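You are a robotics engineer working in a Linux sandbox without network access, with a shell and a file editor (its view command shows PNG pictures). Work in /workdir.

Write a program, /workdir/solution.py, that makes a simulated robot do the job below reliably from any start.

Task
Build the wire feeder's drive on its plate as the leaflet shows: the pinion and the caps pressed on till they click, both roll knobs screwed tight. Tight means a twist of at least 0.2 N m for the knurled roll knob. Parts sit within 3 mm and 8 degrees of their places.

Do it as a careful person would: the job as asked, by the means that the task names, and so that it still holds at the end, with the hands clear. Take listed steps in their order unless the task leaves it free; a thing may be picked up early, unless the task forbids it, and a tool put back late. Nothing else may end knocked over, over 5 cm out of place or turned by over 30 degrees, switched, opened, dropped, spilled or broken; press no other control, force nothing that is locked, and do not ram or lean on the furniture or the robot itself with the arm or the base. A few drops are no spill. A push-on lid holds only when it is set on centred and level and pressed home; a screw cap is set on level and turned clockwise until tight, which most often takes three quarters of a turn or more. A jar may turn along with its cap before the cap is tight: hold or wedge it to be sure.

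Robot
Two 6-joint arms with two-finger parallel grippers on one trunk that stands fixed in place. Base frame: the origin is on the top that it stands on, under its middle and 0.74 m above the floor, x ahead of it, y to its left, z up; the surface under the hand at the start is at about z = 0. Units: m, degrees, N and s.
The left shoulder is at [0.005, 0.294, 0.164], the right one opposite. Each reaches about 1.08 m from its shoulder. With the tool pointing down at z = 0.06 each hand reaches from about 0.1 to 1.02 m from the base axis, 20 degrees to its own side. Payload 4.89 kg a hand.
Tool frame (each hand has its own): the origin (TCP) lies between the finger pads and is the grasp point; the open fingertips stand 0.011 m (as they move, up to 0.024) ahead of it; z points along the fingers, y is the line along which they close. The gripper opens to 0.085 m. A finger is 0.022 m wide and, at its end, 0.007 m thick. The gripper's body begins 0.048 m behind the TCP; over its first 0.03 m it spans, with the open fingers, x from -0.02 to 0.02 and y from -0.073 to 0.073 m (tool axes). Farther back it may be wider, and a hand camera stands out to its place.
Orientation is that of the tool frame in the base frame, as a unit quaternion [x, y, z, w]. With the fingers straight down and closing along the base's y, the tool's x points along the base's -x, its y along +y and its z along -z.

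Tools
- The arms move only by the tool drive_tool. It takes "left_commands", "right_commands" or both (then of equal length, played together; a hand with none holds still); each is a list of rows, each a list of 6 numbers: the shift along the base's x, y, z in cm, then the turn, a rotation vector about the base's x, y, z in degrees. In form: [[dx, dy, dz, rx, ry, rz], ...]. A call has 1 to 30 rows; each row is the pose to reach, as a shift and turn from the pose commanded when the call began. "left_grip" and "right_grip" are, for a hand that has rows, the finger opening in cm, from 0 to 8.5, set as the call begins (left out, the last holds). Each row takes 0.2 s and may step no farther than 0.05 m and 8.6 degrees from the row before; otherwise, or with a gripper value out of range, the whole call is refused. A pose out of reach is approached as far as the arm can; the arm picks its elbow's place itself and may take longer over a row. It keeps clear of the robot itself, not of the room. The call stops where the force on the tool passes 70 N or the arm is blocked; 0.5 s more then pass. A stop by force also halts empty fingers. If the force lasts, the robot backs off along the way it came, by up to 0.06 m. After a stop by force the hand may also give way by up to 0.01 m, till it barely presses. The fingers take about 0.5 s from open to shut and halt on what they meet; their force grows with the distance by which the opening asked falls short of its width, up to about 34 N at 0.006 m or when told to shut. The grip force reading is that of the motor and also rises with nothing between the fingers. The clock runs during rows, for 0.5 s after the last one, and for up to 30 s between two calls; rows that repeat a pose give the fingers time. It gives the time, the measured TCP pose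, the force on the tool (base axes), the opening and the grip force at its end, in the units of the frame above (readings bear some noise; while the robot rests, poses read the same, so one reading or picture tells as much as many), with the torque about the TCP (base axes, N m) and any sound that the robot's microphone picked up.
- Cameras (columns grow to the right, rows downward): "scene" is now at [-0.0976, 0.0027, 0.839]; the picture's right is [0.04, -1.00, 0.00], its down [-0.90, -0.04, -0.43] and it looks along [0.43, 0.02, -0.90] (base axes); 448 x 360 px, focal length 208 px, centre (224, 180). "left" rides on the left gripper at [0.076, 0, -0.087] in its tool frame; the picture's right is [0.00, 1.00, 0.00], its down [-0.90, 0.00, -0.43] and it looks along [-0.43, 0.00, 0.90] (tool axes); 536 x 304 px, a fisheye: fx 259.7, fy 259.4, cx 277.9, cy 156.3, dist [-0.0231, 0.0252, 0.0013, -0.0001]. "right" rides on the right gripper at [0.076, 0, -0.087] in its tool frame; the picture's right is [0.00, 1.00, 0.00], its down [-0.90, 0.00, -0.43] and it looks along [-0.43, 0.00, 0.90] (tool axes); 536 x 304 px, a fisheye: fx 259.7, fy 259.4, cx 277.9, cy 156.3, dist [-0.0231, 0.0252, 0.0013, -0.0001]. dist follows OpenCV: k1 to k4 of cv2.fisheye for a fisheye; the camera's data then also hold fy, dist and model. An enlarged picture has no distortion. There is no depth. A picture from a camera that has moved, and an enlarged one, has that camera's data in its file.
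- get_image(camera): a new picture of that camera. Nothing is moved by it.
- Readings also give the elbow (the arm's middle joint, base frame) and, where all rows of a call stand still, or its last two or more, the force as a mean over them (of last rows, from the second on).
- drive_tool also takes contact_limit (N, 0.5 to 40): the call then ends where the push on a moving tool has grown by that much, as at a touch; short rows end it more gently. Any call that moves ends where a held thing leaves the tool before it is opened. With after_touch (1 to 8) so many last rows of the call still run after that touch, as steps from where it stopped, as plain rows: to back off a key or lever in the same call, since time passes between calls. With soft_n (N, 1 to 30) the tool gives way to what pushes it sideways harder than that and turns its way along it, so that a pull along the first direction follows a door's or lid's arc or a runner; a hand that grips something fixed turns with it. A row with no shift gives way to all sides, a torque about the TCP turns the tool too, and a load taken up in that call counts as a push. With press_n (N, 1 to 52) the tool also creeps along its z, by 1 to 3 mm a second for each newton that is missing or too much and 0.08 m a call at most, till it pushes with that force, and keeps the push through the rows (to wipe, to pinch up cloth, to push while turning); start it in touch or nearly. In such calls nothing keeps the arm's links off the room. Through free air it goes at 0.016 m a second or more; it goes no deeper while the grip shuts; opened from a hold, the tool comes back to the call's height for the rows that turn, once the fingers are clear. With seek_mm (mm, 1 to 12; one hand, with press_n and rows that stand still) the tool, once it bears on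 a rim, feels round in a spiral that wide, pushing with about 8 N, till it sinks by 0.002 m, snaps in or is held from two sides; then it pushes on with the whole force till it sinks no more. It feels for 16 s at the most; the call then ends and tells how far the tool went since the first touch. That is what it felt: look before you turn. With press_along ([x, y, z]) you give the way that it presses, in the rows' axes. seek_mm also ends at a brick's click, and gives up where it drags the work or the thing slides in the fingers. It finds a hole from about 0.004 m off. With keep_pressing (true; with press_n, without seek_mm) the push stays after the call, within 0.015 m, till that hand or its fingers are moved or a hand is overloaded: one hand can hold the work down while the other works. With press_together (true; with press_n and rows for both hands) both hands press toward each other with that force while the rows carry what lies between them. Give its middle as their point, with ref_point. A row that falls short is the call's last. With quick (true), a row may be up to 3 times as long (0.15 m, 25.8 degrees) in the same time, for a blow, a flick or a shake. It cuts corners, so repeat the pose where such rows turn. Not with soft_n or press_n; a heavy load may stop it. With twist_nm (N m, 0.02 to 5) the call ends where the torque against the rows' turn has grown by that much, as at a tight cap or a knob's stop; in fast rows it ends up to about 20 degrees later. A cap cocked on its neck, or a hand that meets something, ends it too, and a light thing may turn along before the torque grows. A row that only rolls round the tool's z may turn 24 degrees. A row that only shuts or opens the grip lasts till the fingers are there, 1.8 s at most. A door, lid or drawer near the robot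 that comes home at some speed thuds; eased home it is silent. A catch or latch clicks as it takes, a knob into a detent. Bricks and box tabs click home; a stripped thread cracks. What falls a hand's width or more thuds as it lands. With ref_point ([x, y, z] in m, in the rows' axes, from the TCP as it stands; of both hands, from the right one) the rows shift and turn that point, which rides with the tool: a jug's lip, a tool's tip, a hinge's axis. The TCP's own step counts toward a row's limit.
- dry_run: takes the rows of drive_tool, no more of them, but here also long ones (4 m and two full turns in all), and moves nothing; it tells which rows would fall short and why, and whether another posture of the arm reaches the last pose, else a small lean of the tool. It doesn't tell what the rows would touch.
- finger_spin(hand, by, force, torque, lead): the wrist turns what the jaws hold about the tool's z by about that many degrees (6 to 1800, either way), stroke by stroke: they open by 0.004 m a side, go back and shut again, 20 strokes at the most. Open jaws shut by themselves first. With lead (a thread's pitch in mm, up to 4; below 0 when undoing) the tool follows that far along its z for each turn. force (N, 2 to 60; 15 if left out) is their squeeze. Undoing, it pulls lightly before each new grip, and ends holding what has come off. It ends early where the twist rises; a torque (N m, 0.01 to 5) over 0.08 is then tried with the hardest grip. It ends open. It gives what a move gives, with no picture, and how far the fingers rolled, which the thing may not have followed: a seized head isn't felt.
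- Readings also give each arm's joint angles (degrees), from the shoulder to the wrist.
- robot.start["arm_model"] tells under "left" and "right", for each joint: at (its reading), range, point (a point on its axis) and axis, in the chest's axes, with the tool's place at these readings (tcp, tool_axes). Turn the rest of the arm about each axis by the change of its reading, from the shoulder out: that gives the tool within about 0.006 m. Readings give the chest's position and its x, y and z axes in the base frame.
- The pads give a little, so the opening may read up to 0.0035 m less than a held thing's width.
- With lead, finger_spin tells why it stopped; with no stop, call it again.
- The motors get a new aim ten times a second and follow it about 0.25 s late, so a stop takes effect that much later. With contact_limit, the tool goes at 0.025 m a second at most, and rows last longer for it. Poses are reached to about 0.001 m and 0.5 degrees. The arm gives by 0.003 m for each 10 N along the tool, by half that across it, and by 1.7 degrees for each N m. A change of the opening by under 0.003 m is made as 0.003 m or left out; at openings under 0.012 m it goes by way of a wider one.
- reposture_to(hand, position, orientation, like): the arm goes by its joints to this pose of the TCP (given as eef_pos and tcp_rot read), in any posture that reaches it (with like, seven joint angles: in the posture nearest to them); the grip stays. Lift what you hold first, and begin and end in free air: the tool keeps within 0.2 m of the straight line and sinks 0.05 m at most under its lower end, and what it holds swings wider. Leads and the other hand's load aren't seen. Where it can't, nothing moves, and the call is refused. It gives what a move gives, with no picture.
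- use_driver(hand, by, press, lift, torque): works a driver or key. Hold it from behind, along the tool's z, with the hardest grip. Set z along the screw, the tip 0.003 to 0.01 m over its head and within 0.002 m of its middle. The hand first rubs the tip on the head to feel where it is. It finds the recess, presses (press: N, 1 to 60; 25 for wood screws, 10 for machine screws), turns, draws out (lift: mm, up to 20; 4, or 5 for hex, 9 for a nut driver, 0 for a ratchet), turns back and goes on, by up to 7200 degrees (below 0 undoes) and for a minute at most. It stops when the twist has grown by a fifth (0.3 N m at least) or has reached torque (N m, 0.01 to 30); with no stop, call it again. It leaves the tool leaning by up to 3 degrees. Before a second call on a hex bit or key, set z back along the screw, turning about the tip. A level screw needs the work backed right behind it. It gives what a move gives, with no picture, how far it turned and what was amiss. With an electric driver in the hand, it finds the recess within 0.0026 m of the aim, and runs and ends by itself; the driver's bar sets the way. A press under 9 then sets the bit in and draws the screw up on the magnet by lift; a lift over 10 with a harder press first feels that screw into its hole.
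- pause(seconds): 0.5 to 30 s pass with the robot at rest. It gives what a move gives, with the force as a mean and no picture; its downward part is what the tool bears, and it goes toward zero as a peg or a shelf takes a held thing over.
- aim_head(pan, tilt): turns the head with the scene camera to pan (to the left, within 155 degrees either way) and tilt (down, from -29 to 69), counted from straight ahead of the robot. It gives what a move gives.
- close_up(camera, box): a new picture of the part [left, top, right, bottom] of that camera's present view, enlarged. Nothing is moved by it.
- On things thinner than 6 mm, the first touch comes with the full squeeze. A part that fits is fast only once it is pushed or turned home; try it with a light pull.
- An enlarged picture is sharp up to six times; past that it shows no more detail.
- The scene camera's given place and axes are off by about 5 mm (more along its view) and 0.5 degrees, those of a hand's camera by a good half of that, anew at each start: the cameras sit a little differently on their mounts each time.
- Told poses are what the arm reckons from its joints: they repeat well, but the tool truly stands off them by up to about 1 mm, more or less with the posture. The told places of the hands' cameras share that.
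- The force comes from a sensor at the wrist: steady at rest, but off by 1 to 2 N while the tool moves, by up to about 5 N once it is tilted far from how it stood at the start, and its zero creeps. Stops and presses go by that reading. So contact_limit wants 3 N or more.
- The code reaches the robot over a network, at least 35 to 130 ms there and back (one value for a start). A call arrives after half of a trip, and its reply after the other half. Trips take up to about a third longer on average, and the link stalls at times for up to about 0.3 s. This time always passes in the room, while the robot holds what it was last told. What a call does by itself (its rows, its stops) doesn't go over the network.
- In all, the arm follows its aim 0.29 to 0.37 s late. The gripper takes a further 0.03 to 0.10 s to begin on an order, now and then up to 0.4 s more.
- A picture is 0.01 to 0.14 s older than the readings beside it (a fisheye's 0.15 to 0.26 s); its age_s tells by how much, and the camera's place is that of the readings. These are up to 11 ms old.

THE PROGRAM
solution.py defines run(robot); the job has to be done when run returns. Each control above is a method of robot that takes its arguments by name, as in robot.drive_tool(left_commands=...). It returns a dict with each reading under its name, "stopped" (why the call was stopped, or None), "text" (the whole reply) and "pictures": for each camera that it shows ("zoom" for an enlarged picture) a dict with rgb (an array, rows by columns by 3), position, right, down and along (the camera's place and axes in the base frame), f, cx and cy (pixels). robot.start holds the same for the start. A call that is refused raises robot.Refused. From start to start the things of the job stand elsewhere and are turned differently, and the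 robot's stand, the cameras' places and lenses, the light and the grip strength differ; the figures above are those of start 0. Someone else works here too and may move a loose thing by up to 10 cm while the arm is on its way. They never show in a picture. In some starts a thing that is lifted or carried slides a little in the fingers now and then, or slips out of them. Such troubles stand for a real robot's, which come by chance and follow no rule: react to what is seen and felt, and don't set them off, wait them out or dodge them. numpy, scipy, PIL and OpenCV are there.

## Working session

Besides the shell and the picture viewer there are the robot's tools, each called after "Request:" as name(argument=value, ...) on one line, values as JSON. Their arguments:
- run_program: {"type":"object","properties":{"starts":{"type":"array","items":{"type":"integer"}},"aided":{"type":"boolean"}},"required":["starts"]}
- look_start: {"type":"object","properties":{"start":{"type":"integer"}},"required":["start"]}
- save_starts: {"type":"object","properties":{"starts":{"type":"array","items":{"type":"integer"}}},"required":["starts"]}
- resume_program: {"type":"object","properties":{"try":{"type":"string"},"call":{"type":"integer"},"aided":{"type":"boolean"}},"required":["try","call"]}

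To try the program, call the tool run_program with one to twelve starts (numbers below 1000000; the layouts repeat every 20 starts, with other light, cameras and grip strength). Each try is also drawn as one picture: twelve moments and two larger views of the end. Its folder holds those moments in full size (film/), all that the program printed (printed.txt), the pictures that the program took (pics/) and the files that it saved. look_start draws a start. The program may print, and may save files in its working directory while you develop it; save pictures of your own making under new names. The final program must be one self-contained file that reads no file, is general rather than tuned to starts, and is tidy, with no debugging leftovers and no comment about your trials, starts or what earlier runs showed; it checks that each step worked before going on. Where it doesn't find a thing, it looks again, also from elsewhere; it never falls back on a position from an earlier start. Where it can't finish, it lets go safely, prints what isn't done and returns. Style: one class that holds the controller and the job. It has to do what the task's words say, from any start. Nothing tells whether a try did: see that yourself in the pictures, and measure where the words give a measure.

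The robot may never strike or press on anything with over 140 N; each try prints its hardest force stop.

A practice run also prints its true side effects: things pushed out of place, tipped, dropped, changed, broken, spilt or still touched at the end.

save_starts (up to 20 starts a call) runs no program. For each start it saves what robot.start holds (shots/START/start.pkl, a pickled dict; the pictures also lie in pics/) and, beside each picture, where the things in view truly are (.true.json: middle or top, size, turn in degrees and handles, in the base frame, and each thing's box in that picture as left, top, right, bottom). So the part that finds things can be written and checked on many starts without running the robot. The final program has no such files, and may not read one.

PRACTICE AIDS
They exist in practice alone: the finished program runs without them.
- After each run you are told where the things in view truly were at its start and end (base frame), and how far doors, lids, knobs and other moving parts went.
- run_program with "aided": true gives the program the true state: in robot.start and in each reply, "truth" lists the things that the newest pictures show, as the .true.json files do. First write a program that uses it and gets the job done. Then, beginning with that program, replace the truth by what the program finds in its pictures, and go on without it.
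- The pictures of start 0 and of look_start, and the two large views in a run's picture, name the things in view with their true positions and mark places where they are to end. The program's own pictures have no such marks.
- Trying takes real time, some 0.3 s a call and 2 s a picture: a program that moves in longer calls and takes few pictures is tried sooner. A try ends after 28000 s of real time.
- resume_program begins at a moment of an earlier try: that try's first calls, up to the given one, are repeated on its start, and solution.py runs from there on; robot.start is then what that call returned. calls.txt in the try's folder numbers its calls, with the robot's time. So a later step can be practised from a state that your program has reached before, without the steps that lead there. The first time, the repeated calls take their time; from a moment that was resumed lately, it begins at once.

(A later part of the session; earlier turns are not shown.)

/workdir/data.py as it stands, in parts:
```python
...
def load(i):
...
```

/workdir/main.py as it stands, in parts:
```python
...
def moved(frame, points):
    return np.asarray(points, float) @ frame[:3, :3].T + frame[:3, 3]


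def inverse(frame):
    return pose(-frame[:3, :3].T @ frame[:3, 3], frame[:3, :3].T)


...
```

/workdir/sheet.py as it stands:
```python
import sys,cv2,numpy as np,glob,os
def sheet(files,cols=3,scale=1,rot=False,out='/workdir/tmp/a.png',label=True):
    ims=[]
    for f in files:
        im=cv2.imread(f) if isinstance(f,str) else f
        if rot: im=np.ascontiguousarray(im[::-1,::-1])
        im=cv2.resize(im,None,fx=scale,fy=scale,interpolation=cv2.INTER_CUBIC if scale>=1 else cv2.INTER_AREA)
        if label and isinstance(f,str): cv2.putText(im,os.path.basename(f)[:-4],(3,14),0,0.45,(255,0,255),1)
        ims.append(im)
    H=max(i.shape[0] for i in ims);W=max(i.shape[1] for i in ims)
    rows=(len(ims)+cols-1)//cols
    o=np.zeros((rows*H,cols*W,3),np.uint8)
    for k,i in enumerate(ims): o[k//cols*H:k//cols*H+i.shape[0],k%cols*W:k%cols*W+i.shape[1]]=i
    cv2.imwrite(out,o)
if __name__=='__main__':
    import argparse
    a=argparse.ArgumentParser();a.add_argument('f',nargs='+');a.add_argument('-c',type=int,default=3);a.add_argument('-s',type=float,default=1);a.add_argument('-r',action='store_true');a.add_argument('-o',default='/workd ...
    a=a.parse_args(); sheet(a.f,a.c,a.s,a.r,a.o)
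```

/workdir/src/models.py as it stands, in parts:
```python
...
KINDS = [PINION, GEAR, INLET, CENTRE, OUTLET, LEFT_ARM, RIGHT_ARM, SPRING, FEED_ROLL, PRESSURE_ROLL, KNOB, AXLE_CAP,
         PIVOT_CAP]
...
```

View /workdir/tmp/a.png

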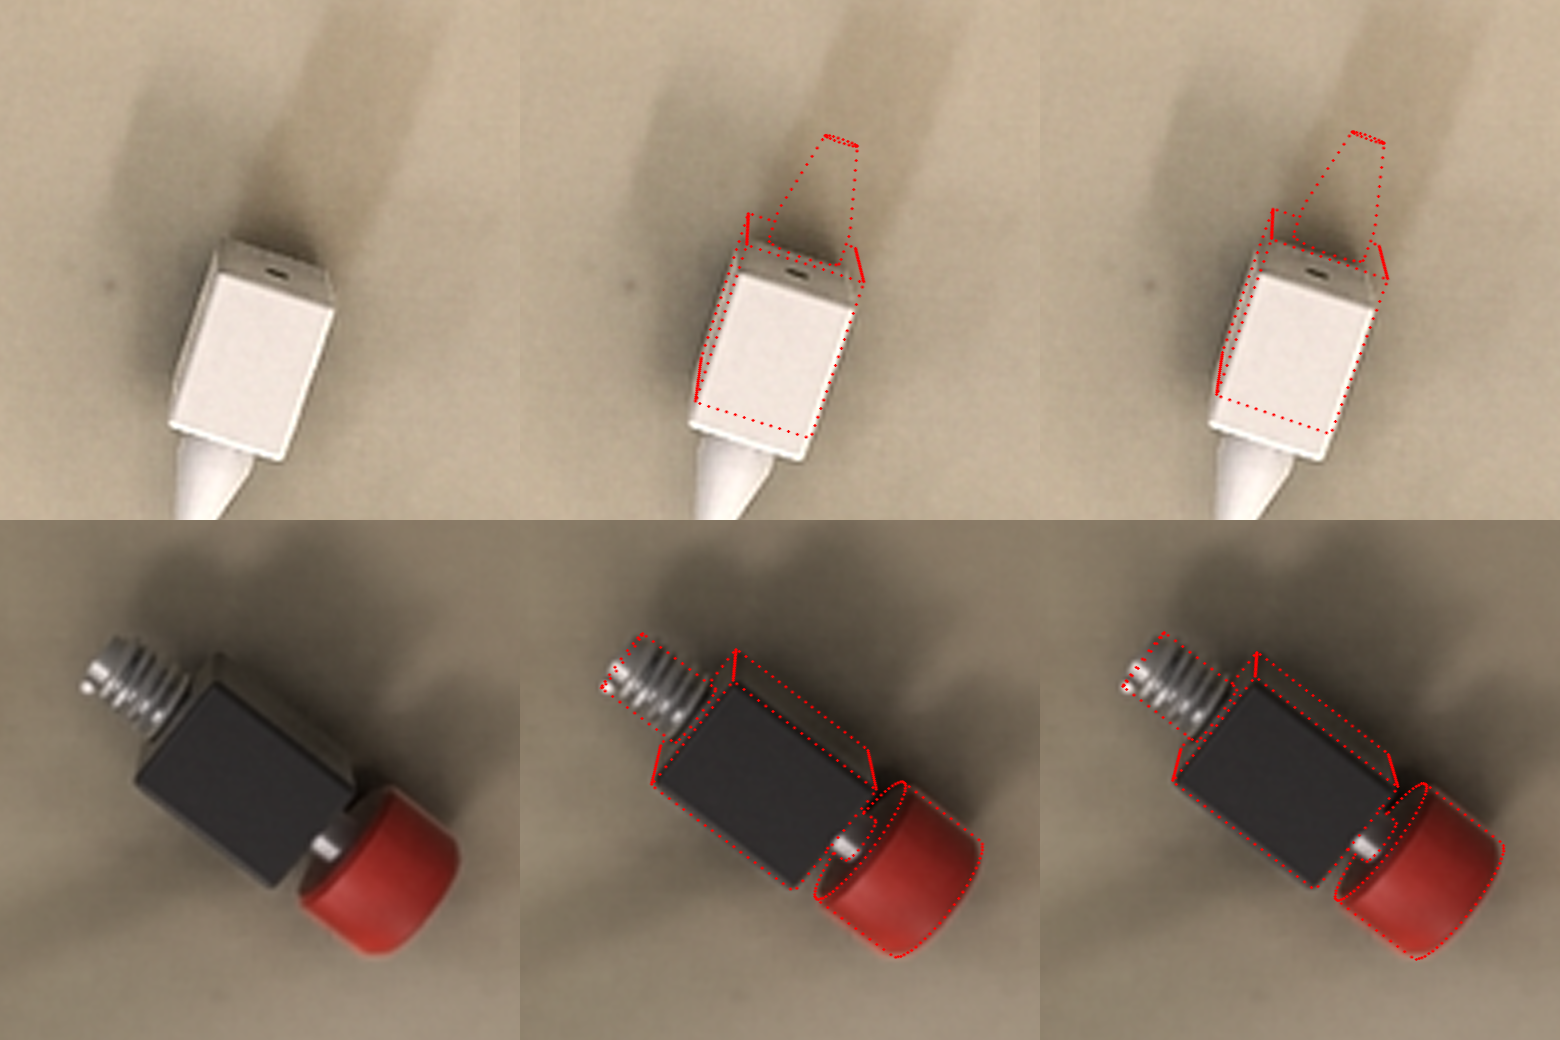

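```bash
cd /workdir && grep -l "left the tool" runs/*/log.txt runs/*/printed.txt 2>/dev/null; for r in runs/017_start0 runs/017_start2; do grep -n -B7 -A6 "left the tool" $r/log.txt | cut -c1-250; echo ======; done; sed -n 100,123p runs/017_start2/log.txt | cut -c1-220
```

```text
runs/017_start0/log.txt
runs/017_start2/log.txt
31- 133.7   162 SEAT 2 right roll gear
32- 140.7   171   look_at ('right', [339.5, -143.8, 5.0], [332.4, -152.5, 180.9, 44.9, -11.9], 18, 0)
33- 140.7   174   plan_fitting (([340.3, -145.5, 25.3, 70.0, 0.0], 4.0, 0.039), np.float64(0.9))
34- 145.7   177     locate pick o9 q 0.88 shift [0.2, 0.2, -0.0] yaw 2.5 tilt 0.0 truth ([0.5, -1.7, 0.0], 0)
35- 150.3   181   feel_down (-1.2, 0.0491)
36- 151.8   183     locate pick o10 q 0.84 shift [-0.8, 0.0, -0.0] yaw -0.5 tilt 0.0 truth ([0.3, -0.7, 0.1], 0)
37- 153.3   185   pick 0.0387
38: 157.2   190   call ('drive_tool', None, 'stopped in row 1 (right hand): the held thing left the tool; the commanded pose is now the measured one', None, None, [290.6, -35.9, 144.1], [-0.1, 0.3, 0.7], 0.0)
39- 157.2   190   !! insert it is not in the fingers
40- 161.2   193   let_go 
41- 173.9   213   look_at ('left', [200.0, 340.0, 0.0], [234.2, 321.2, 177.0, -29.8, -28.0], 17, 303)
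42- 180.4   218   look_at ('right', [200.0, -340.0, 0.0], [234.5, -321.8, 177.4, 29.6, -27.9], 17, 199)
43- 184.7   222   look_at ('right', [460.0, 20.0, 0.0], [453.7, 11.9, 180.8, 47.9, -11.9], 17, 164)
44- 192.4   228   call ('drive_tool', None, 'stopped in row 13 (left hand): the force on the tool passed its limit at 94 N (the readings are from after the stop); the commanded pose is now the me', None, None, [685.1, 289.3, 205.7], [-1.1, -0.4, 4.3]
======
30- 131.0   167   seated True
31- 132.3   168 SEAT 2 right roll gear
32- 134.9   173   look_at ('right', [426.5, 21.3, 5.0], [452.8, 50.8, 177.1, 50.2, -27.7], 18, 0)
33- 134.9   176   plan_fitting (([426.8, 22.3, 25.3, 40.0, 0.0], 4.0, 0.039), np.float64(0.78))
34- 139.9   179     locate pick o9 q 0.84 shift [1.0, -1.1, -0.0] yaw 1.7 tilt 0.0 truth ([-0.8, -0.3, 0.0], 0)
35- 144.5   183   feel_down (-1.0, 0.0492)
36- 146.0   186     locate pick o10 q 0.44 shift [-0.9, -0.1, -0.0] yaw 0.1 tilt 0.0 truth ([0.1, -0.2, 0.0], 0)
37: 147.6   188   call ('drive_tool', None, 'stopped in row 3 (right hand): the held thing left the tool; the commanded pose is now the measured one', None, None, [427.2, 21.1, 69.8], [-0.4, 0.8, -0.4], 0.0)
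38- 147.6   188   pick 0.0
39- 150.7   191   !! insert it is not in the fingers
40- 154.5   194   let_go 
41- 158.4   211   survey (18, True)
42- 169.8   217   look_at ('right', [425.1, 23.1, 5.0], [450.6, 53.7, 177.3, 50.5, -27.9], 18, 0)
43- 169.8   219   plan_fitting (([425.6, 23.9, 25.3, 40.0, 0.0], 4.0, 0.039), np.float64(0.77))
======
 326.0   409   feel_down (-0.4, 0.0119)
 330.5   414     locate seated o27 q 0.99 shift [-0.0, -0.1, -0.3] yaw -1.5 tilt 0.4 truth ([0.2, 0.1, 1.0], 0)
 330.5   414   seated True
 331.8   415 SEAT 5 inlet guide
 334.4   419   look_at ('right', [342.0, 36.1, 12.9], [363.8, 68.6, 176.9, 58.2, -28.0], 15, 0)
 334.4   420   plan_fitting (([343.6, 43.7, 36.5, 79.0, 0.0], 8.0, 0.016), np.float64(0.85))
 338.5   424     locate pick o28 q 0.90 shift [-0.5, 0.5, -0.0] yaw 0.0 tilt 0.0 truth ([0.3, 0.3, 0.1], 0)
 343.1   427   feel_down (-1.1, 0.0264)
 344.6   428   !! pick it is not in the fingers
 348.7   431   let_go 
 353.2   451   survey (15, True)
 364.0   457   look_at ('left', [285.1, 73.7, 12.9], [279.4, 81.9, 181.5, -56.5, -12.0], 15, 0)
 364.0   458   plan_fitting (([285.4, 81.0, 36.5, -107.0, 0.0], 8.0, 0.016), np.float64(0.59))
 368.3   461     locate pick o29 q 0.88 shift [-0.0, 0.4, 0.0] yaw -1.3 tilt 0.0 truth ([1.0, 0.8, 0.1], 0)
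 373.5   464   feel_down (-0.8, 0.0261)
 375.0   467     locate pick o30 q 0.75 shift [-0.6, 0.8, -0.0] yaw 1.3 tilt 0.0 truth ([1.4, 0.1, 0.1], 0)
 376.5   469   pick 0.0158
 381.8   476     locate aim o31 q 0.77 shift [-0.0, 0.0, -0.5] yaw -0.4 tilt 0.4 truth ([0.5, -0.1, 0.2], 0)
 381.8   476   aim ([309.9, -21.1, 102.9, -90.8, 0.1], 7.7)
 387.1   482   feel_down (2.8, 0.0158)
 389.3   484   call ('drive_tool', 10, '', None, None, [310.2, -20.4, 102.7], [-2.5, 3.7, 10.4], 0.0158)
 393.6   489     locate seated o32 q 0.88 shift [0.3, 0.2, 0.7] yaw -0.9 tilt 0.1 truth ([0.7, 0.5, -0.5], 0)
 393.6   489   seated True
 394.9   490 SEAT 6 left pressure arm
```

```bash
cd /workdir && sed -n 44,118p runs/017_start7/log.txt | cut -c1-200; grep -c " pick 0" runs/01[67]*/log.txt
```

```text
 176.2   214 SEAT 3 outlet guide
 179.1   218   look_at ('right', [176.1, -263.8, 12.9], [199.7, -232.2, 176.6, 53.3, -27.8], 17, 0)
 179.1   218   plan_fitting (None, np.float64(0.74))
 179.1   218   plan_moving (([167.4, -246.2, 38.8, 109.0, -28.0], 8.0),)
 183.2   222     locate pick o13 q 0.92 shift [1.1, -0.6, -0.0] yaw -0.8 tilt 0.0 truth ([-0.0, 0.7, 0.1], 0)
 187.9   224   feel_down (-1.4, 0.0264)
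 189.5   227     locate pick o14 q 0.62 shift [-1.5, -1.6, -0.0] yaw -13.6 tilt 0.0 truth ([1.0, 0.3, 0.1], 0)
 191.0   228   pick 0.0161
 199.2   239   feel_down (3.0, 0.0161)
 201.9   241   set_aside [146.9, -112.5, 83.2, 53.7, -28.0]
 204.6   245   look_at ('right', [132.6, -128.9, 12.9], [130.5, -138.9, 180.5, 76.1, -12.1], 17, 0)
 204.6   246   plan_fitting (([139.0, -123.4, 36.5, 54.0, 0.0], 8.0, 0.016), np.float64(0.66))
 207.5   249     locate pick o15 q 0.91 shift [-0.6, -0.0, -0.0] yaw -0.8 tilt 0.0 truth ([1.2, 0.6, 0.1], 0)
 212.2   253   feel_down (-1.1, 0.0264)
 213.8   257     locate pick o16 q 0.76 shift [-0.8, 1.1, -0.0] yaw 0.8 tilt 0.0 truth ([0.9, -0.4, 0.1], 0)
 215.2   259   pick 0.0161
 224.6   271     locate aim o17 q 0.49 shift [0.8, 0.1, -1.4] yaw 6.1 tilt 0.3 truth ([-1.1, -0.1, 1.7], 0)
 224.6   271   aim ([307.2, -79.3, 103.2, -97.0, 0.2], 8.0)
 229.8   277   feel_down (4.2, 0.0161)
 232.2   280   call ('drive_tool', 10, '', None, None, [307.4, -79.7, 107.4], [-2.3, -2.0, 10.4], 0.0161)
 234.6   285     locate aim o18 q 0.48 shift [0.6, 0.0, -0.6] yaw 3.6 tilt 0.4 truth ([-1.1, -0.8, 2.2], 1)
 234.6   285   aim ([306.4, -79.1, 103.6, -100.5, 0.3], 8.0)
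 239.8   292   feel_down (3.6, 0.0161)
 242.1   295   call ('drive_tool', 10, '', None, None, [307.1, -79.3, 107.1], [-1.8, -1.6, 8.0], 0.0161)
 244.5   299     locate aim o19 q 0.49 shift [-0.0, 0.0, 0.2] yaw 0.1 tilt 0.0 truth ([-0.5, 0.1, 1.4], 0)
 244.5   299   aim ([306.8, -79.2, 103.6, -100.7, 0.2], 8.0)
 247.5   303   feel_down (3.7, 0.0161)
 264.9   323   call ('drive_tool', 10, '', None, None, [308.8, -80.0, 107.4], [-2.5, 2.1, 5.4], 0.0161)
 266.0   325   !! insert it does not go on to its place
 278.5   337   feel_down (1.4, 0.0161)
 281.4   340   set_aside [147.6, -85.3, 81.6, 48.9, 0.3]
 282.9   341   let_go 
 285.6   344   look_at ('right', [142.3, -90.1, 12.9], [139.8, -100.5, 180.7, 76.0, -11.9], 17, 0)
 285.6   345   plan_fitting (([147.5, -84.6, 36.5, 49.0, 0.0], 8.0, 0.016), np.float64(0.64))
 288.5   348     locate pick o20 q 0.87 shift [-0.4, -0.3, -0.0] yaw 0.1 tilt 0.0 truth ([0.9, 0.7, 0.1], 0)
 293.2   352   feel_down (-1.6, 0.026)
 294.8   356     locate pick o21 q 0.75 shift [-0.6, 0.4, -0.0] yaw -0.2 tilt 0.0 truth ([1.5, 0.2, 0.1], 0)
 296.2   358   pick 0.0161
 305.4   371     locate aim o22 q 0.58 shift [0.5, 0.0, -1.9] yaw 4.2 tilt 0.1 truth ([-0.0, -0.6, 1.8], 0)
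 305.4   371   aim ([308.2, -79.2, 102.9, -93.9, 0.1], 8.0)
 310.6   377   feel_down (4.2, 0.0161)
 312.9   380   call ('drive_tool', 10, '', None, None, [308.6, -79.6, 107.0], [-2.3, -1.7, 10.5], 0.0161)
 315.3   386     locate aim o23 q 0.62 shift [-0.0, 0.0, 0.6] yaw 0.2 tilt 0.4 truth ([0.4, -0.8, 1.4], 0)
 315.3   386   aim ([308.2, -79.3, 102.3, -94.1, 0.1], 7.5)
 320.6   392   feel_down (4.6, 0.0161)
 322.9   395   call ('drive_tool', 10, '', None, None, [308.7, -79.4, 106.8], [-2.4, -1.2, 10.9], 0.0161)
 325.3   400     locate aim o24 q 0.58 shift [-0.0, 0.0, -0.3] yaw 0.1 tilt 0.3 truth ([-0.4, -1.0, 1.4], 0)
 325.3   400   aim ([308.3, -79.1, 102.7, -94.1, 0.2], 7.8)
 330.6   405   feel_down (4.3, 0.0161)
 337.5   414   call ('drive_tool', 10, 'stopped in row 8 (right hand): it sank and bears again, or is held from two sides; the commanded pose is now the measured one', None, None, [309.5, -80.1, 105.0
 339.9   417   call ('drive_tool', 10, '', None, None, [309.3, -80.0, 104.7], [-2.6, -1.8, 8.0], 0.0161)
 345.2   422     locate seated o25 q 0.80 shift [0.2, 0.1, 1.4] yaw -0.3 tilt 0.1 truth ([0.8, -0.7, -0.8], 0)
 345.2   422   seated True
 346.4   423 SEAT 4 centre guide
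 351.9   428   look_at ('right', [235.9, -163.5, 13.4], [230.7, -172.2, 180.7, 55.2, -11.9], 16, 0)
 351.9   429   plan_fitting (([236.7, -164.1, 37.5, -60.0, 0.0], 8.0, 0.012), np.float64(0.73))
 357.3   434     locate pick o26 q 0.85 shift [-0.6, -0.1, -0.0] yaw -0.4 tilt 0.0 truth ([0.9, 0.2, 0.7], 0)
 362.0   437   feel_down (-1.2, 0.022)
 363.5   440     locate pick o27 q 0.62 shift [-0.7, 0.1, -0.0] yaw -0.2 tilt 0.0 truth ([1.5, -0.9, 0.7], 0)
 365.0   442   pick 0.0121
 374.5   453     locate aim o28 q 0.78 shift [0.1, -0.0, -0.0] yaw -5.5 tilt 0.2 truth ([-0.9, 0.5, 0.5], 0)
 374.5   453   aim ([308.0, 0.2, 102.4, 96.2, -0.2], 2.4)
 378.5   457   feel_down (5.6, 0.0121)
 380.9   460   call ('drive_tool', 10, '', None, None, [308.3, 0.6, 108.0], [-1.3, -2.4, 8.4], 0.0121)
 383.3   464     locate aim o29 q 0.80 shift [-0.1, 0.0, 0.4] yaw 1.7 tilt 0.1 truth ([-0.6, 0.6, -0.3], 0)
 383.3   464   aim ([308.2, 0.3, 102.0, 94.4, -0.3], 2.1)
 388.4   469   feel_down (6.0, 0.0121)
 390.7   471   call ('drive_tool', 10, '', None, None, [308.2, 0.8, 108.0], [-1.3, -2.0, 7.5], 0.0121)
 393.2   475     locate aim o30 q 0.79 shift [0.1, 0.0, 0.1] yaw -1.5 tilt 0.3 truth ([-1.0, 0.7, -0.1], 0)
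 393.2   475   aim ([308.1, 0.3, 101.9, 95.9, -0.2], 2.0)
 397.1   479   feel_down (6.4, 0.0121)
 412.6   498   call ('drive_tool', 10, 'stopped in row 8 (right hand): it sank and bears again, or is held from two sides; the commanded pose is now the measured one', None, None, [309.5, 0.5, 103.3],
 417.1   504     locate seated o31 q 0.98 shift [-0.1, -0.1, 0.6] yaw 1.0 tilt 0.2 truth ([0.7, 0.0, 0.8], 0)
 417.1   504   seated True
 418.4   505 SEAT 5 inlet guide
runs/016_start0/log.txt:2
runs/016_start2/log.txt:10
runs/016_start5/log.txt:6
runs/016_start7/log.txt:9
runs/017_start0/log.txt:3
runs/017_start2/log.txt:26
runs/017_start3/log.txt:3
runs/017_start7/log.txt:7
```

```bash
cd /workdir && rm -f tmp/a.png; R=runs/017_start7; python sheet.py $R/o020_*.jpg $R/o021_*.jpg $R/o022_*.jpg $R/o026_*.jpg $R/o027_*.jpg $R/o028_*.jpg -c 3 -s 1.0
```

```text
(no output)
```

View /workdir/tmp/a.png

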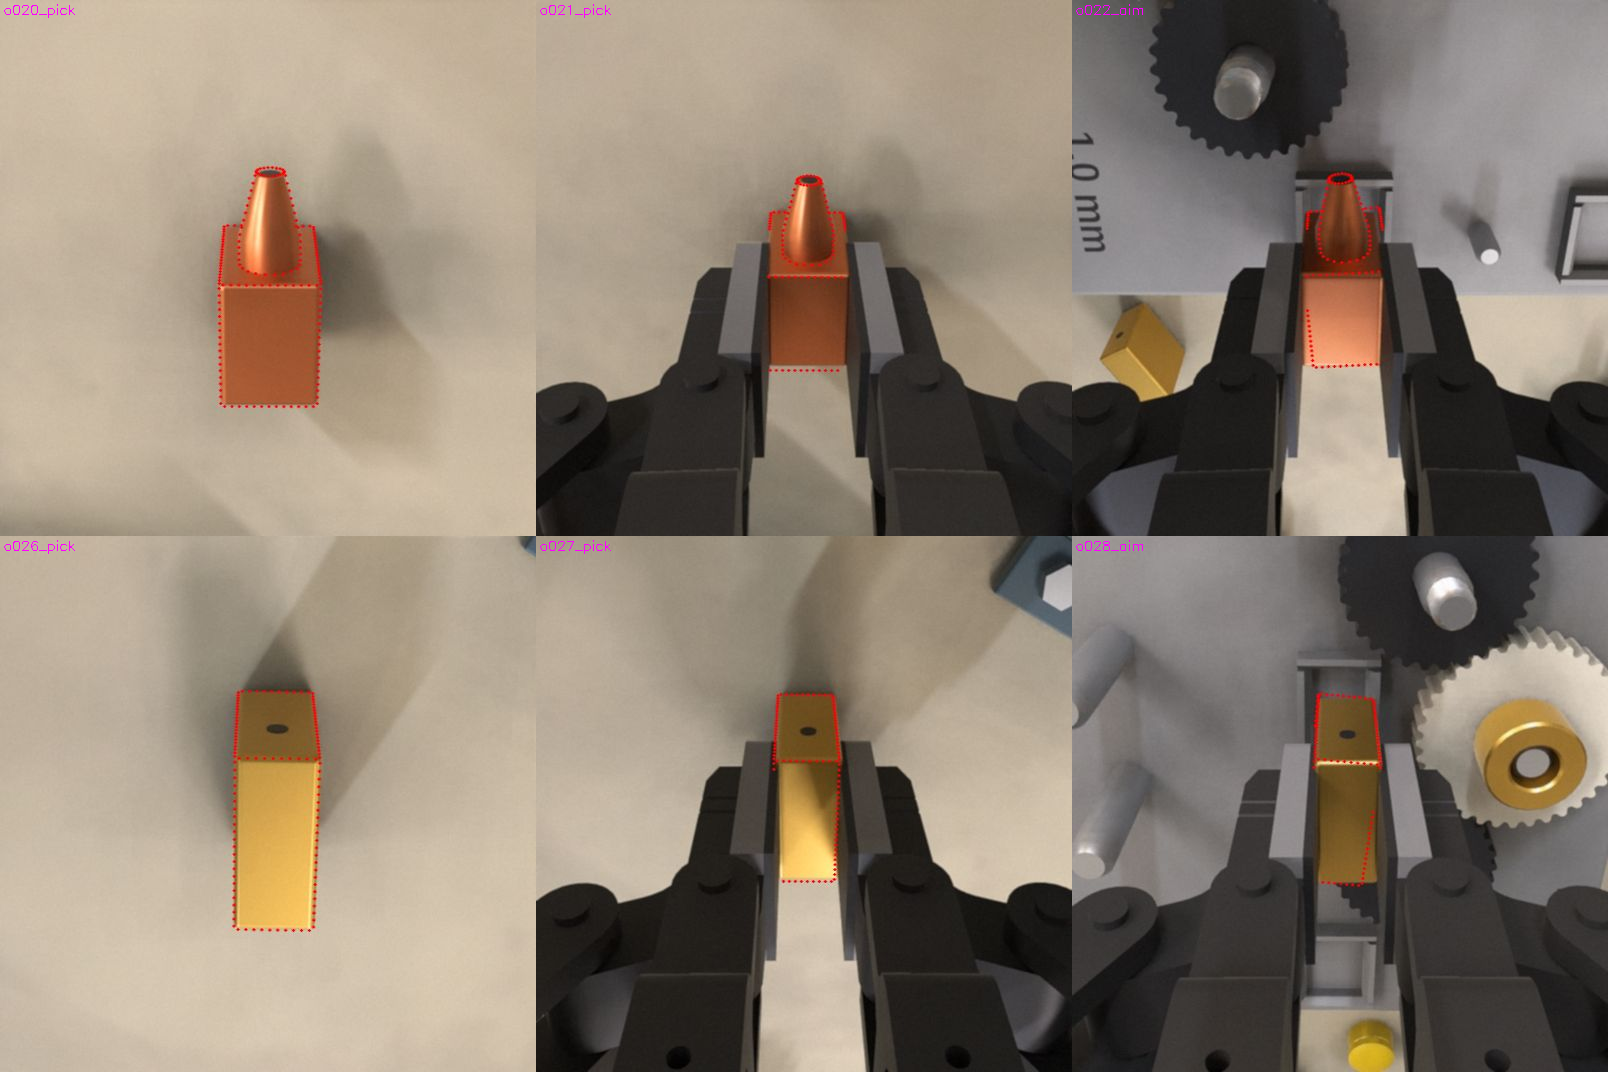

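```bash
cd /workdir && cat > tmp/t1.py <<'EOF'
from lib import *
for run in sorted(glob.glob('runs/017_start*')):
    fs=sorted(glob.glob(run+'/v*.pkl'))
    for f in fs:
        v,name,f0,f1,tool,op,pl,n=pickle.load(open(f,'rb'))
        tag=glob.glob(f.replace('/v','/o')[:-4]+'_*')[0].split('_')[-1][:-4]
        k=[k for k in KINDS if k.name==name][0]
        if op<0.08 and abs(tool[2,2])>0.99:
            a,b=(moved(inverse(tool)@x,k.grips[0].at.tolist()+[0])*1000 for x in (f0,f1))
            print(run[-1],f[-7:-4],tag,name[:12].ljust(12),a.round(1),b.round(1),round(op*1000,1))
EOF
python tmp/t1.py
```

```text
0 002 pick motor pinion [ 0.2 -0.1 35. ] [ 0.4 -1.1 35. ] 21.3
0 003 aim motor pinion [ 0.4 -1.1 35. ] [ 0.3 -1.  34.3] 21.3
0 006 pick roll gear    [-0.3  0.2 25.6] [-0.4 -1.  25.6] 38.5
0 007 aim roll gear    [-0.4 -1.  25.6] [-0.4 -0.8 23.6] 38.5
0 010 pick roll gear    [ 0.5  0.  25.3] [ 0.8  0.7 25.4] 38.7
2 002 pick motor pinion [ 0.3 -0.3 35.1] [ 0.3  0.  35.1] 21.1
2 003 aim motor pinion [ 0.3  0.  35.1] [ 0.3  0.1 35.5] 21.1
2 006 pick roll gear    [-0.2  0.7 25.1] [-0.2  0.1 25.1] 38.9
2 007 aim roll gear    [-0.2  0.1 25.1] [-0.2 -0.1 25.4] 38.9
2 010 pick roll gear    [ 0.2 -0.1 25.3] [ 1.   0.4 25.3] 38.3
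2 012 pick roll gear    [-0.2  0.2 25.3] [ 0.6  0.2 25.3] 38.3
2 013 aim roll gear    [ 0.6  0.2 25.3] [ 0.6  0.2 25.4] 38.3
2 018 pick outlet guide [ 0.3  0.6 36.1] [ 1.  -0.7 36.1] 15.8
2 019 aim outlet guide [ 1.  -0.7 36.1] [ 1.  -0.8 37.9] 15.8
2 024 pick centre guide [ 0.1  0.1 37.2] [-0.3  0.  37.2] 11.9
2 025 aim centre guide [-0.3  0.  37.2] [-0.2  0.  37.8] 11.9
2 026 aim centre guide [-0.2  0.  37.8] [-0.2 -0.1 38.2] 11.9
2 030 pick inlet guide  [-0.7 -0.2 36.8] [-0.1 -1.  36.8] 15.8
2 031 aim inlet guide  [-0.1 -1.  36.8] [-0.1 -1.  37.3] 15.8
2 034 pick left pressur [-0.1 -0.  37.9] [ 0.  -0.7 37.9] 7.9
2 035 aim left pressur [ 0.  -0.7 37.9] [-0.1 -0.6 37.8] 7.9
2 038 pick right pressu [-0.2 -0.1 38.4] [ 0.3  0.5 38.5] 7.9
2 039 aim right pressu [ 0.3  0.5 38.5] [ 0.1  0.5 37.4] 7.9
2 042 pick spring tensi [ 0.4 -0.1 33.5] [-0.5  0.5 33.5] 18.2
2 043 aim spring tensi [-0.5  0.5 33.5] [-0.4  0.4 34.6] 18.2
2 046 pick spring tensi [-0. -0. 34.] [-0.8  0.4 34. ] 18.2
2 047 aim spring tensi [-0.8  0.4 34. ] [-0.7  0.4 35.5] 18.2
2 050 pick feed roll    [ 0.4  0.3 26.5] [ 0.3  0.7 26.5] 38.9
2 051 aim feed roll    [ 0.3  0.7 26.5] [ 0.3  0.6 26.2] 38.3
2 054 pick feed roll    [ 0.1 -0.1 26.1] [ 0.5 -1.3 26.1] 38.0
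2 055 aim feed roll    [ 0.5 -1.3 26.1] [ 0.6 -1.3 25.4] 38.0
2 058 pick pressure rol [-0.  -0.4 28.8] [ 0.   0.3 28.8] 38.3
2 059 aim pressure rol [ 0.   0.3 28.8] [ 0.   0.4 29.1] 38.3
2 062 pick pressure rol [ 0.8 -0.3 28.9] [ 0.7 -1.1 28.9] 38.0
2 063 aim pressure rol [ 0.7 -1.1 28.9] [ 0.7 -1.  29.2] 38.0
2 068 pick roll knob    [ 0.5 -0.  30.6] [ 0.7  0.3 30.6] 26.7
2 069 aim roll knob    [ 0.7  0.3 30.6] [ 0.7  0.3 27. ] 26.7
2 072 pick roll knob    [ 0.8  0.1 30.2] [ 1.3 -0.6 30.2] 27.1
2 073 aim roll knob    [ 1.3 -0.6 30.2] [ 1.3 -0.7 30.1] 27.1
2 076 pick axle cap     [-0.9  0.5 26.9] [-0.6  0.7 26.9] 20.1
2 077 aim axle cap     [-0.6  0.7 26.9] [-0.6  0.6 26.8] 20.1
2 080 pick axle cap     [ 0.1  0.1 26.7] [ 0.4 -0.8 26.7] 19.5
2 081 aim axle cap     [ 0.4 -0.8 26.7] [ 0.4 -0.8 26.3] 19.5
2 082 aim axle cap     [ 0.4 -0.8 26.3] [ 0.4 -0.8 26.3] 19.5
2 087 pick pivot cap    [ 0.4 -0.1 27.2] [ 0.2  0.5 27.2] 16.8
2 088 aim pivot cap    [ 0.2  0.5 27.2] [ 0.2  0.5 26.5] 16.8
2 093 pick pivot cap    [ 0.6  0.3 26.9] [ 0.8 -0.5 26.9] 16.5
2 094 aim pivot cap    [ 0.8 -0.5 26.9] [ 0.8 -0.5 26.2] 16.5
3 002 pick motor pinion [ 0.1 -0.2 35.5] [ 0.3  0.3 35.5] 21.6
3 003 aim motor pinion [ 0.3  0.3 35.5] [ 0.3  0.3 35.4] 21.6
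3 008 pick roll gear    [ 0.6 -0.3 26.2] [ 0.7  0.  26.2] 38.8
3 009 aim roll gear    [ 0.7  0.  26.2] [ 0.7  0.1 26.8] 38.8
7 002 pick motor pinion [-0.2  0.6 36.3] [ 0.2 -0.9 36.3] 21.1
7 003 aim motor pinion [ 0.2 -0.9 36.3] [ 0.3 -0.8 34.7] 21.1
7 006 pick roll gear    [ 0.3  0.  25.1] [ 0.7 -0.3 25.1] 38.4
7 007 aim roll gear    [ 0.7 -0.3 25.1] [ 0.8  0.1 25.1] 38.4
7 010 pick roll gear    [ 0.6 -0.1 25.6] [ 0.7  0.6 25.6] 38.4
7 011 aim roll gear    [ 0.7  0.6 25.6] [ 0.7  0.7 26. ] 38.4
7 016 pick outlet guide [ 0.4 -0.2 36.4] [ 0.   1.1 36.4] 16.1
7 017 aim outlet guide [ 0.   1.1 36.4] [ 0.1  1.8 37.8] 16.1
7 018 aim outlet guide [ 0.1  1.8 37.8] [ 0.2  2.5 38.4] 16.1
7 019 aim outlet guide [ 0.2  2.5 38.4] [ 0.2  2.4 38.2] 16.1
7 021 pick outlet guide [-0.3 -0.4 35.8] [-0.2  0.3 35.8] 16.1
7 022 aim outlet guide [-0.2  0.3 35.8] [-0.2  0.8 37.7] 16.1
7 023 aim outlet guide [-0.2  0.8 37.7] [-0.2  0.8 37.1] 16.1
7 024 aim outlet guide [-0.2  0.8 37.1] [-0.2  0.8 37.5] 16.1
7 027 pick centre guide [-0.3 -0.4 37.3] [ 0.1 -0.9 37.3] 12.1
7 028 aim centre guide [ 0.1 -0.9 37.3] [ 0.1 -1.  37.4] 12.1
7 029 aim centre guide [ 0.1 -1.  37.4] [ 0.1 -0.9 36.9] 12.1
7 030 aim centre guide [ 0.1 -0.9 36.9] [ 0.1 -1.  36.8] 12.1
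```

```bash
cd /workdir && python - <<'EOF'
import pickle,numpy as np
s=pickle.load(open('shots/0/start.pkl','rb'))
for h in ('left','right'):
    m=s['arm_model'][h]
    for k in m: print(h,k,np.round(m[k],3).tolist())
print(s['chest position'])
EOF
sed -n 237,350p runs/017_start2/log.txt | cut -c1-230
```

```text
left at [23.64, 1.17, 0.0, 87.29, 88.45, 89.99, 23.65]
left range [[-170.0, 170.0], [-95.0, 112.0], [0.0, 0.0], [2.0, 164.0], [-66.0, 273.0], [-170.0, 170.0], [-175.0, 175.0]]
left point [[0.06, 0.42, 0.0], [0.005, 0.294, 0.0], [0.005, 0.294, 0.0], [0.065, 0.41, 0.425], [0.424, 0.253, 0.436], [0.373, 0.137, 0.436], [0.465, 0.096, 0.336]]
left axis [[0.0, 0.0, -1.0], [0.401, 0.916, 0.0], [0.0, 0.0, 0.0], [0.401, 0.916, 0.0], [-0.401, -0.916, 0.0], [0.916, -0.401, -0.0], [0.0, 0.0, 1.0]]
 771.0   983 SEAT 14 left roll knob
 778.5   991   look_at ('right', [221.9, -304.6, 8.9], [254.9, -282.7, 177.8, 35.5, -27.9], 6, 0)
 778.5   991   plan_fitting (None, np.float64(0.89))
 778.5   993   reaches ('NO', [[227.6, -304.8, 32.5, -10.0, -15.0]])
 778.5   994   plan_moving (([227.7, -303.7, 32.5, 0.0, -15.0], 7.3),)
 782.8   998     locate pick o65 q 0.91 shift [0.0, -0.6, 0.0] yaw 2.3 tilt 0.0 truth ([-50.5, 421.3, 0.1], 0)
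 787.3  1002   feel_down (-1.9, 0.0376)
 788.8  1005     locate pick o66 q 0.92 shift [-0.6, 0.4, -0.0] yaw 0.4 tilt 0.0 truth ([-49.9, 420.9, 0.1], 0)
 790.3  1007   pick 0.0267
 797.7  1019   feel_down (3.3, 0.0267)
 800.3  1021   set_aside [341.5, -297.1, 76.9, 5.4, -15.2]
 802.7  1025   look_at ('right', [334.1, -298.0, 8.9], [325.1, -303.5, 180.9, 24.0, -12.1], 6, 0)
 802.7  1029   plan_fitting (([334.6, -297.4, 30.5, 0.0, 0.0], 7.4, 0.027), np.float64(0.86))
 807.6  1032     locate pick o67 q 0.93 shift [0.0, -0.4, 0.0] yaw 1.9 tilt 0.0 truth ([-163.7, 414.7, 0.1], 0)
 812.8  1037   feel_down (-0.9, 0.0373)
 814.3  1040     locate pick o68 q 0.91 shift [-0.2, 0.3, -0.0] yaw 0.3 tilt 0.0 truth ([-163.4, 414.5, 0.1], 0)
 815.8  1043   pick 0.0267
 820.8  1052     locate aim o69 q 0.92 shift [-0.0, 0.0, 3.6] yaw -0.1 tilt 0.3 truth ([-119.2, 179.1, -111.4], 0)
 820.8  1052   aim ([290.5, -61.7, 116.9, 36.2, 0.1], 3.4)
 825.8  1059   feel_down (8.0, 0.0267)
 828.1  1062   call ('drive_tool', 5, '', None, None, [290.2, -62.1, 124.9], [-1.1, 0.1, 3.1], 0.0267)
 878.3  1126   call ('finger_spin', None, '', None, 720.0, [289.9, -62.3, 122.6], [-0.7, 1.5, 0.2], 0.0409)
 929.4  1194   call ('finger_spin', None, '', None, 720.0, [289.8, -62.8, 120.2], [-0.8, 1.3, -0.2], 0.0409)
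 981.0  1282   call ('finger_spin', None, '', None, 720.0, [290.5, -62.6, 117.5], [-0.9, 0.6, -0.2], 0.0409)
 993.3  1303   call ('finger_spin', None, 'the twist at the wrist rose to the torque asked for', None, 16.0, [290.6, -62.6, 117.8], [-1.5, 1.2, -0.3], 0.0409)
 996.4  1308     locate seated o70 q 0.86 shift [-0.0, -0.0, 0.1] yaw 6.9 tilt 0.2 truth ([-119.0, 179.0, -90.0], 0)
 996.4  1308   seated True
 997.6  1309 SEAT 15 right roll knob
1005.0  1318   look_at ('left', [173.3, 115.1, 8.9], [168.8, 124.0, 180.3, -69.8, -12.0], 5, 0)
1005.0  1322   plan_fitting (([169.5, 116.8, 30.5, -50.0, 0.0], 7.4, 0.027), np.float64(0.8))
1010.0  1326     locate pick o71 q 0.88 shift [0.7, -0.4, 0.0] yaw 7.2 tilt 0.0 truth ([0.8, 0.6, 0.1], 0)
1014.5  1330   feel_down (-1.3, 0.0376)
1016.0  1334     locate pick o72 q 0.88 shift [-0.9, -0.1, -0.0] yaw 0.1 tilt 0.0 truth ([0.6, -0.3, 0.1], 0)
1017.5  1336   pick 0.0271
1022.9  1346     locate aim o73 q 0.90 shift [-0.1, -0.0, 0.1] yaw 0.0 tilt 0.2 truth ([0.3, 0.4, -0.0], 0)
1022.9  1346   aim ([290.4, -139.4, 120.0, -61.3, -0.3], 4.9)
1028.0  1352   feel_down (7.7, 0.0271)
1030.2  1355   call ('drive_tool', 5, '', None, None, [290.1, -138.9, 127.7], [-2.8, 1.8, 3.1], 0.0271)
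1080.2  1405   call ('finger_spin', None, '', None, 720.0, [290.6, -139.0, 124.9], [0.3, 0.1, -0.3], 0.0409)
1131.7  1457   call ('finger_spin', None, '', None, 720.0, [289.4, -138.4, 122.5], [0.3, -0.3, -0.6], 0.0409)
1184.8  1527   call ('finger_spin', None, '', None, 720.0, [289.5, -138.5, 119.9], [1.6, -0.3, -0.2], 0.0409)
1198.2  1545   call ('finger_spin', None, 'the twist at the wrist rose to the torque asked for', None, 9.0, [289.8, -138.6, 120.0], [1.5, -0.7, -0.7], 0.0409)
1200.6  1548     locate seated o74 q 0.88 shift [-0.0, -0.0, 0.2] yaw 3.6 tilt 0.2 truth ([0.8, 0.4, -0.1], 0)
1200.6  1548   seated True
1201.9  1549 SEAT 16 left axle cap
1208.8  1559   look_at ('right', [394.9, -410.7, 7.0], [383.6, -411.5, 181.5, 1.7, -12.1], 4, 0)
1208.8  1563   plan_fitting (([395.4, -412.0, 26.8, -20.0, 0.0], 3.1, 0.02), np.float64(0.91))
1213.5  1566     locate pick o75 q 0.93 shift [-0.1, 0.2, 0.0] yaw -0.1 tilt 0.0 truth ([56.7, 626.8, -0.0], 0)
1218.7  1570   feel_down (-1.0, 0.03)
1220.2  1572     locate pick o76 q 0.94 shift [-0.2, 0.4, -0.0] yaw -0.1 tilt 0.0 truth ([57.0, 626.4, -0.0], 0)
1221.6  1574   pick 0.0201
1227.6  1583     locate aim o77 q 0.93 shift [0.0, -0.1, 0.1] yaw 0.0 tilt 0.2 truth ([122.0, 277.4, -108.5], 0)
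1227.6  1583   aim ([330.1, -62.6, 116.7, 36.3, -0.4], 2.9)
1233.0  1589   feel_down (1.9, 0.0201)
1235.3  1594   call ('drive_tool', 30, '', 'snap', None, [330.3, -62.2, 116.4], [-7.9, -3.9, 29.0], 0.0201)
1239.6  1599     locate seated o78 q 0.87 shift [0.2, -0.1, 1.8] yaw -0.0 tilt 0.1 truth ([121.8, 276.9, -91.7], 0)
1239.6  1599   seated True
1240.9  1600 SEAT 17 right axle cap
1247.4  1608   look_at ('left', [450.9, 214.1, 7.0], [442.0, 218.8, 181.3, -27.9, -12.1], 3, 0)
1247.4  1612   plan_fitting (([452.1, 213.9, 26.8, -10.0, 0.0], 3.1, 0.02), np.float64(0.89))
1251.9  1615     locate pick o79 q 0.92 shift [-0.5, 0.0, 0.0] yaw -0.0 tilt 0.0 truth ([0.4, 1.0, -0.0], 0)
1257.1  1619   feel_down (-1.1, 0.03)
1258.6  1622     locate pick o80 q 0.94 shift [-0.4, -0.8, -0.0] yaw 0.2 tilt 0.0 truth ([0.8, 0.9, -0.0], 0)
1260.0  1624   pick 0.0195
1266.1  1635     locate aim o81 q 0.95 shift [-0.0, -0.0, 0.4] yaw 0.0 tilt 0.3 truth ([1.3, 0.4, -0.8], 0)
1266.1  1635   aim ([330.1, -138.4, 116.1, -46.3, -0.5], 2.3)
1271.1  1642   feel_down (9.4, 0.0195)
1273.4  1647   call ('drive_tool', 10, '', None, None, [330.3, -139.0, 125.5], [-0.7, -1.7, 8.7], 0.0195)
1275.7  1651     locate aim o82 q 0.89 shift [-0.0, -0.0, 0.0] yaw 0.0 tilt 0.2 truth ([1.5, -0.2, -0.3], 0)
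1275.7  1651   aim ([330.1, -138.6, 116.0, -46.3, -0.6], 2.2)
1281.2  1659   feel_down (2.4, 0.0195)
1283.5  1664   call ('drive_tool', 30, '', 'snap', None, [329.9, -138.9, 115.9], [-2.9, 5.7, 29.0], 0.0195)
1288.2  1670     locate seated o83 q 0.92 shift [-0.1, -0.1, 1.0] yaw -0.0 tilt 0.2 truth ([1.2, 0.7, 0.1], 0)
1288.2  1670   seated True
1289.5  1671 SEAT 18 left pivot cap
1297.0  1678   look_at ('right', [170.1, -452.8, 7.0], [207.4, -464.2, 177.5, -16.7, -28.2], 2, 0)
1297.0  1678   plan_fitting (None, np.float64(0.94))
1297.0  1679   reaches ('NO', [[174.8, -467.9, 28.3, -70.0, -40.0]])
1297.0  1679   reaches ('NO', [[177.3, -466.7, 28.3, -60.0, -40.0]])
1297.0  1680   reaches ('NO', [[179.6, -465.2, 28.3, -50.0, -40.0]])
1297.0  1680   plan_moving (([181.5, -463.2, 28.3, -40.0, -40.0], 2.7),)
1300.6  1683     locate pick o84 q 0.96 shift [-0.3, 0.2, 0.0] yaw 0.2 tilt 0.0 truth None
1305.2  1686   feel_down (-1.4, 0.0277)
1306.7  1689     locate pick o85 q 0.99 shift [0.3, -0.0, -0.0] yaw -0.2 tilt 0.0 truth None
1308.1  1692   pick 0.0168
1316.2  1707   feel_down (3.2, 0.0168)
1319.0  1711   set_aside [365.6, -492.1, 73.0, -39.8, -39.8]
1322.3  1717   look_at ('right', [353.4, -482.4, 7.0], [342.7, -481.1, 180.6, -11.9, -12.2], 2, 0)
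1322.3  1722   plan_fitting (([353.9, -482.1, 26.9, -40.0, 0.0], 3.0, 0.017), np.float64(0.9))
1327.4  1727     locate pick o86 q 0.93 shift [0.1, 0.1, -0.0] yaw 0.0 tilt 0.0 truth None
1332.5  1733   feel_down (-0.7, 0.0267)
1334.0  1738     locate pick o87 q 0.90 shift [0.6, 0.3, -0.0] yaw -0.0 tilt 0.0 truth None
1335.5  1740   pick 0.0168
1341.6  1755     locate aim o88 q 0.92 shift [0.0, -0.0, 0.7] yaw -0.0 tilt 0.1 truth None
1341.6  1755   aim ([362.1, -82.3, 116.5, 20.2, 0.1], 2.5)
1347.0  1766   feel_down (2.1, 0.0168)
1349.3  1772   call ('drive_tool', 30, '', 'snap', None, [362.1, -82.2, 116.6], [-8.2, -3.9, 27.2], 0.0168)
1354.2  1780     locate seated o89 q 0.95 shift [-0.0, -0.1, 0.8] yaw 0.0 tilt 0.2 truth None
1354.2  1780   seated True
1355.5  1781 SEAT 19 right pivot cap
1362.0  1790   look_at ('left', [182.6, 293.2, 7.0], [210.8, 264.2, 177.0, -45.9, -27.8], 1, 0)
1362.0  1790   plan_fitting (None, np.float64(0.93))
1362.0  1791   plan_moving (([193.7, 292.6, 29.2, 0.0, -28.0], 2.8),)
1365.9  1796     locate pick o90 q 0.98 shift [-0.2, 0.0, -0.0] yaw 0.0 tilt 0.0 truth None
1370.5  1801   feel_down (-1.3, 0.0277)
1372.0  1805     locate pick o91 q 0.90 shift [0.1, -0.3, -0.0] yaw -0.1 tilt 0.0 truth None
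1373.4  1808   pick 0.0168
1380.8  1823   feel_down (3.2, 0.0168)
1383.5  1826   set_aside [286.5, 208.1, 73.9, -20.1, -27.3]
1386.2  1832   look_at ('left', [275.8, 211.6, 7.0], [268.8, 218.3, 181.4, -43.8, -12.2], 1, 0)
1386.2  1837   plan_fitting (([275.5, 211.1, 26.9, -20.0, 0.0], 3.0, 0.017), np.float64(0.89))
1391.3  1842     locate pick o92 q 0.92 shift [0.1, -0.2, -0.0] yaw 0.0 tilt 0.0 truth None
1396.4  1846   feel_down (-0.9, 0.0267)
1397.9  1851     locate pick o93 q 0.84 shift [-0.5, -0.7, -0.0] yaw 0.0 tilt 0.0 truth NoneTraceback (most recent call last):
  File "<stdin>", line 5, in <module>
    return _wrapfunc(a, 'round', decimals=decimals, out=out)
    return _wrapit(obj, method, *args, **kwds)
    result = getattr(arr, method)(*args, **kwds)
numpy._core._exceptions._UFuncOutputCastingError: Cannot cast ufunc 'multiply' output from dtype('float64') to dtype('bool') with casting rule 'same_kind'
```

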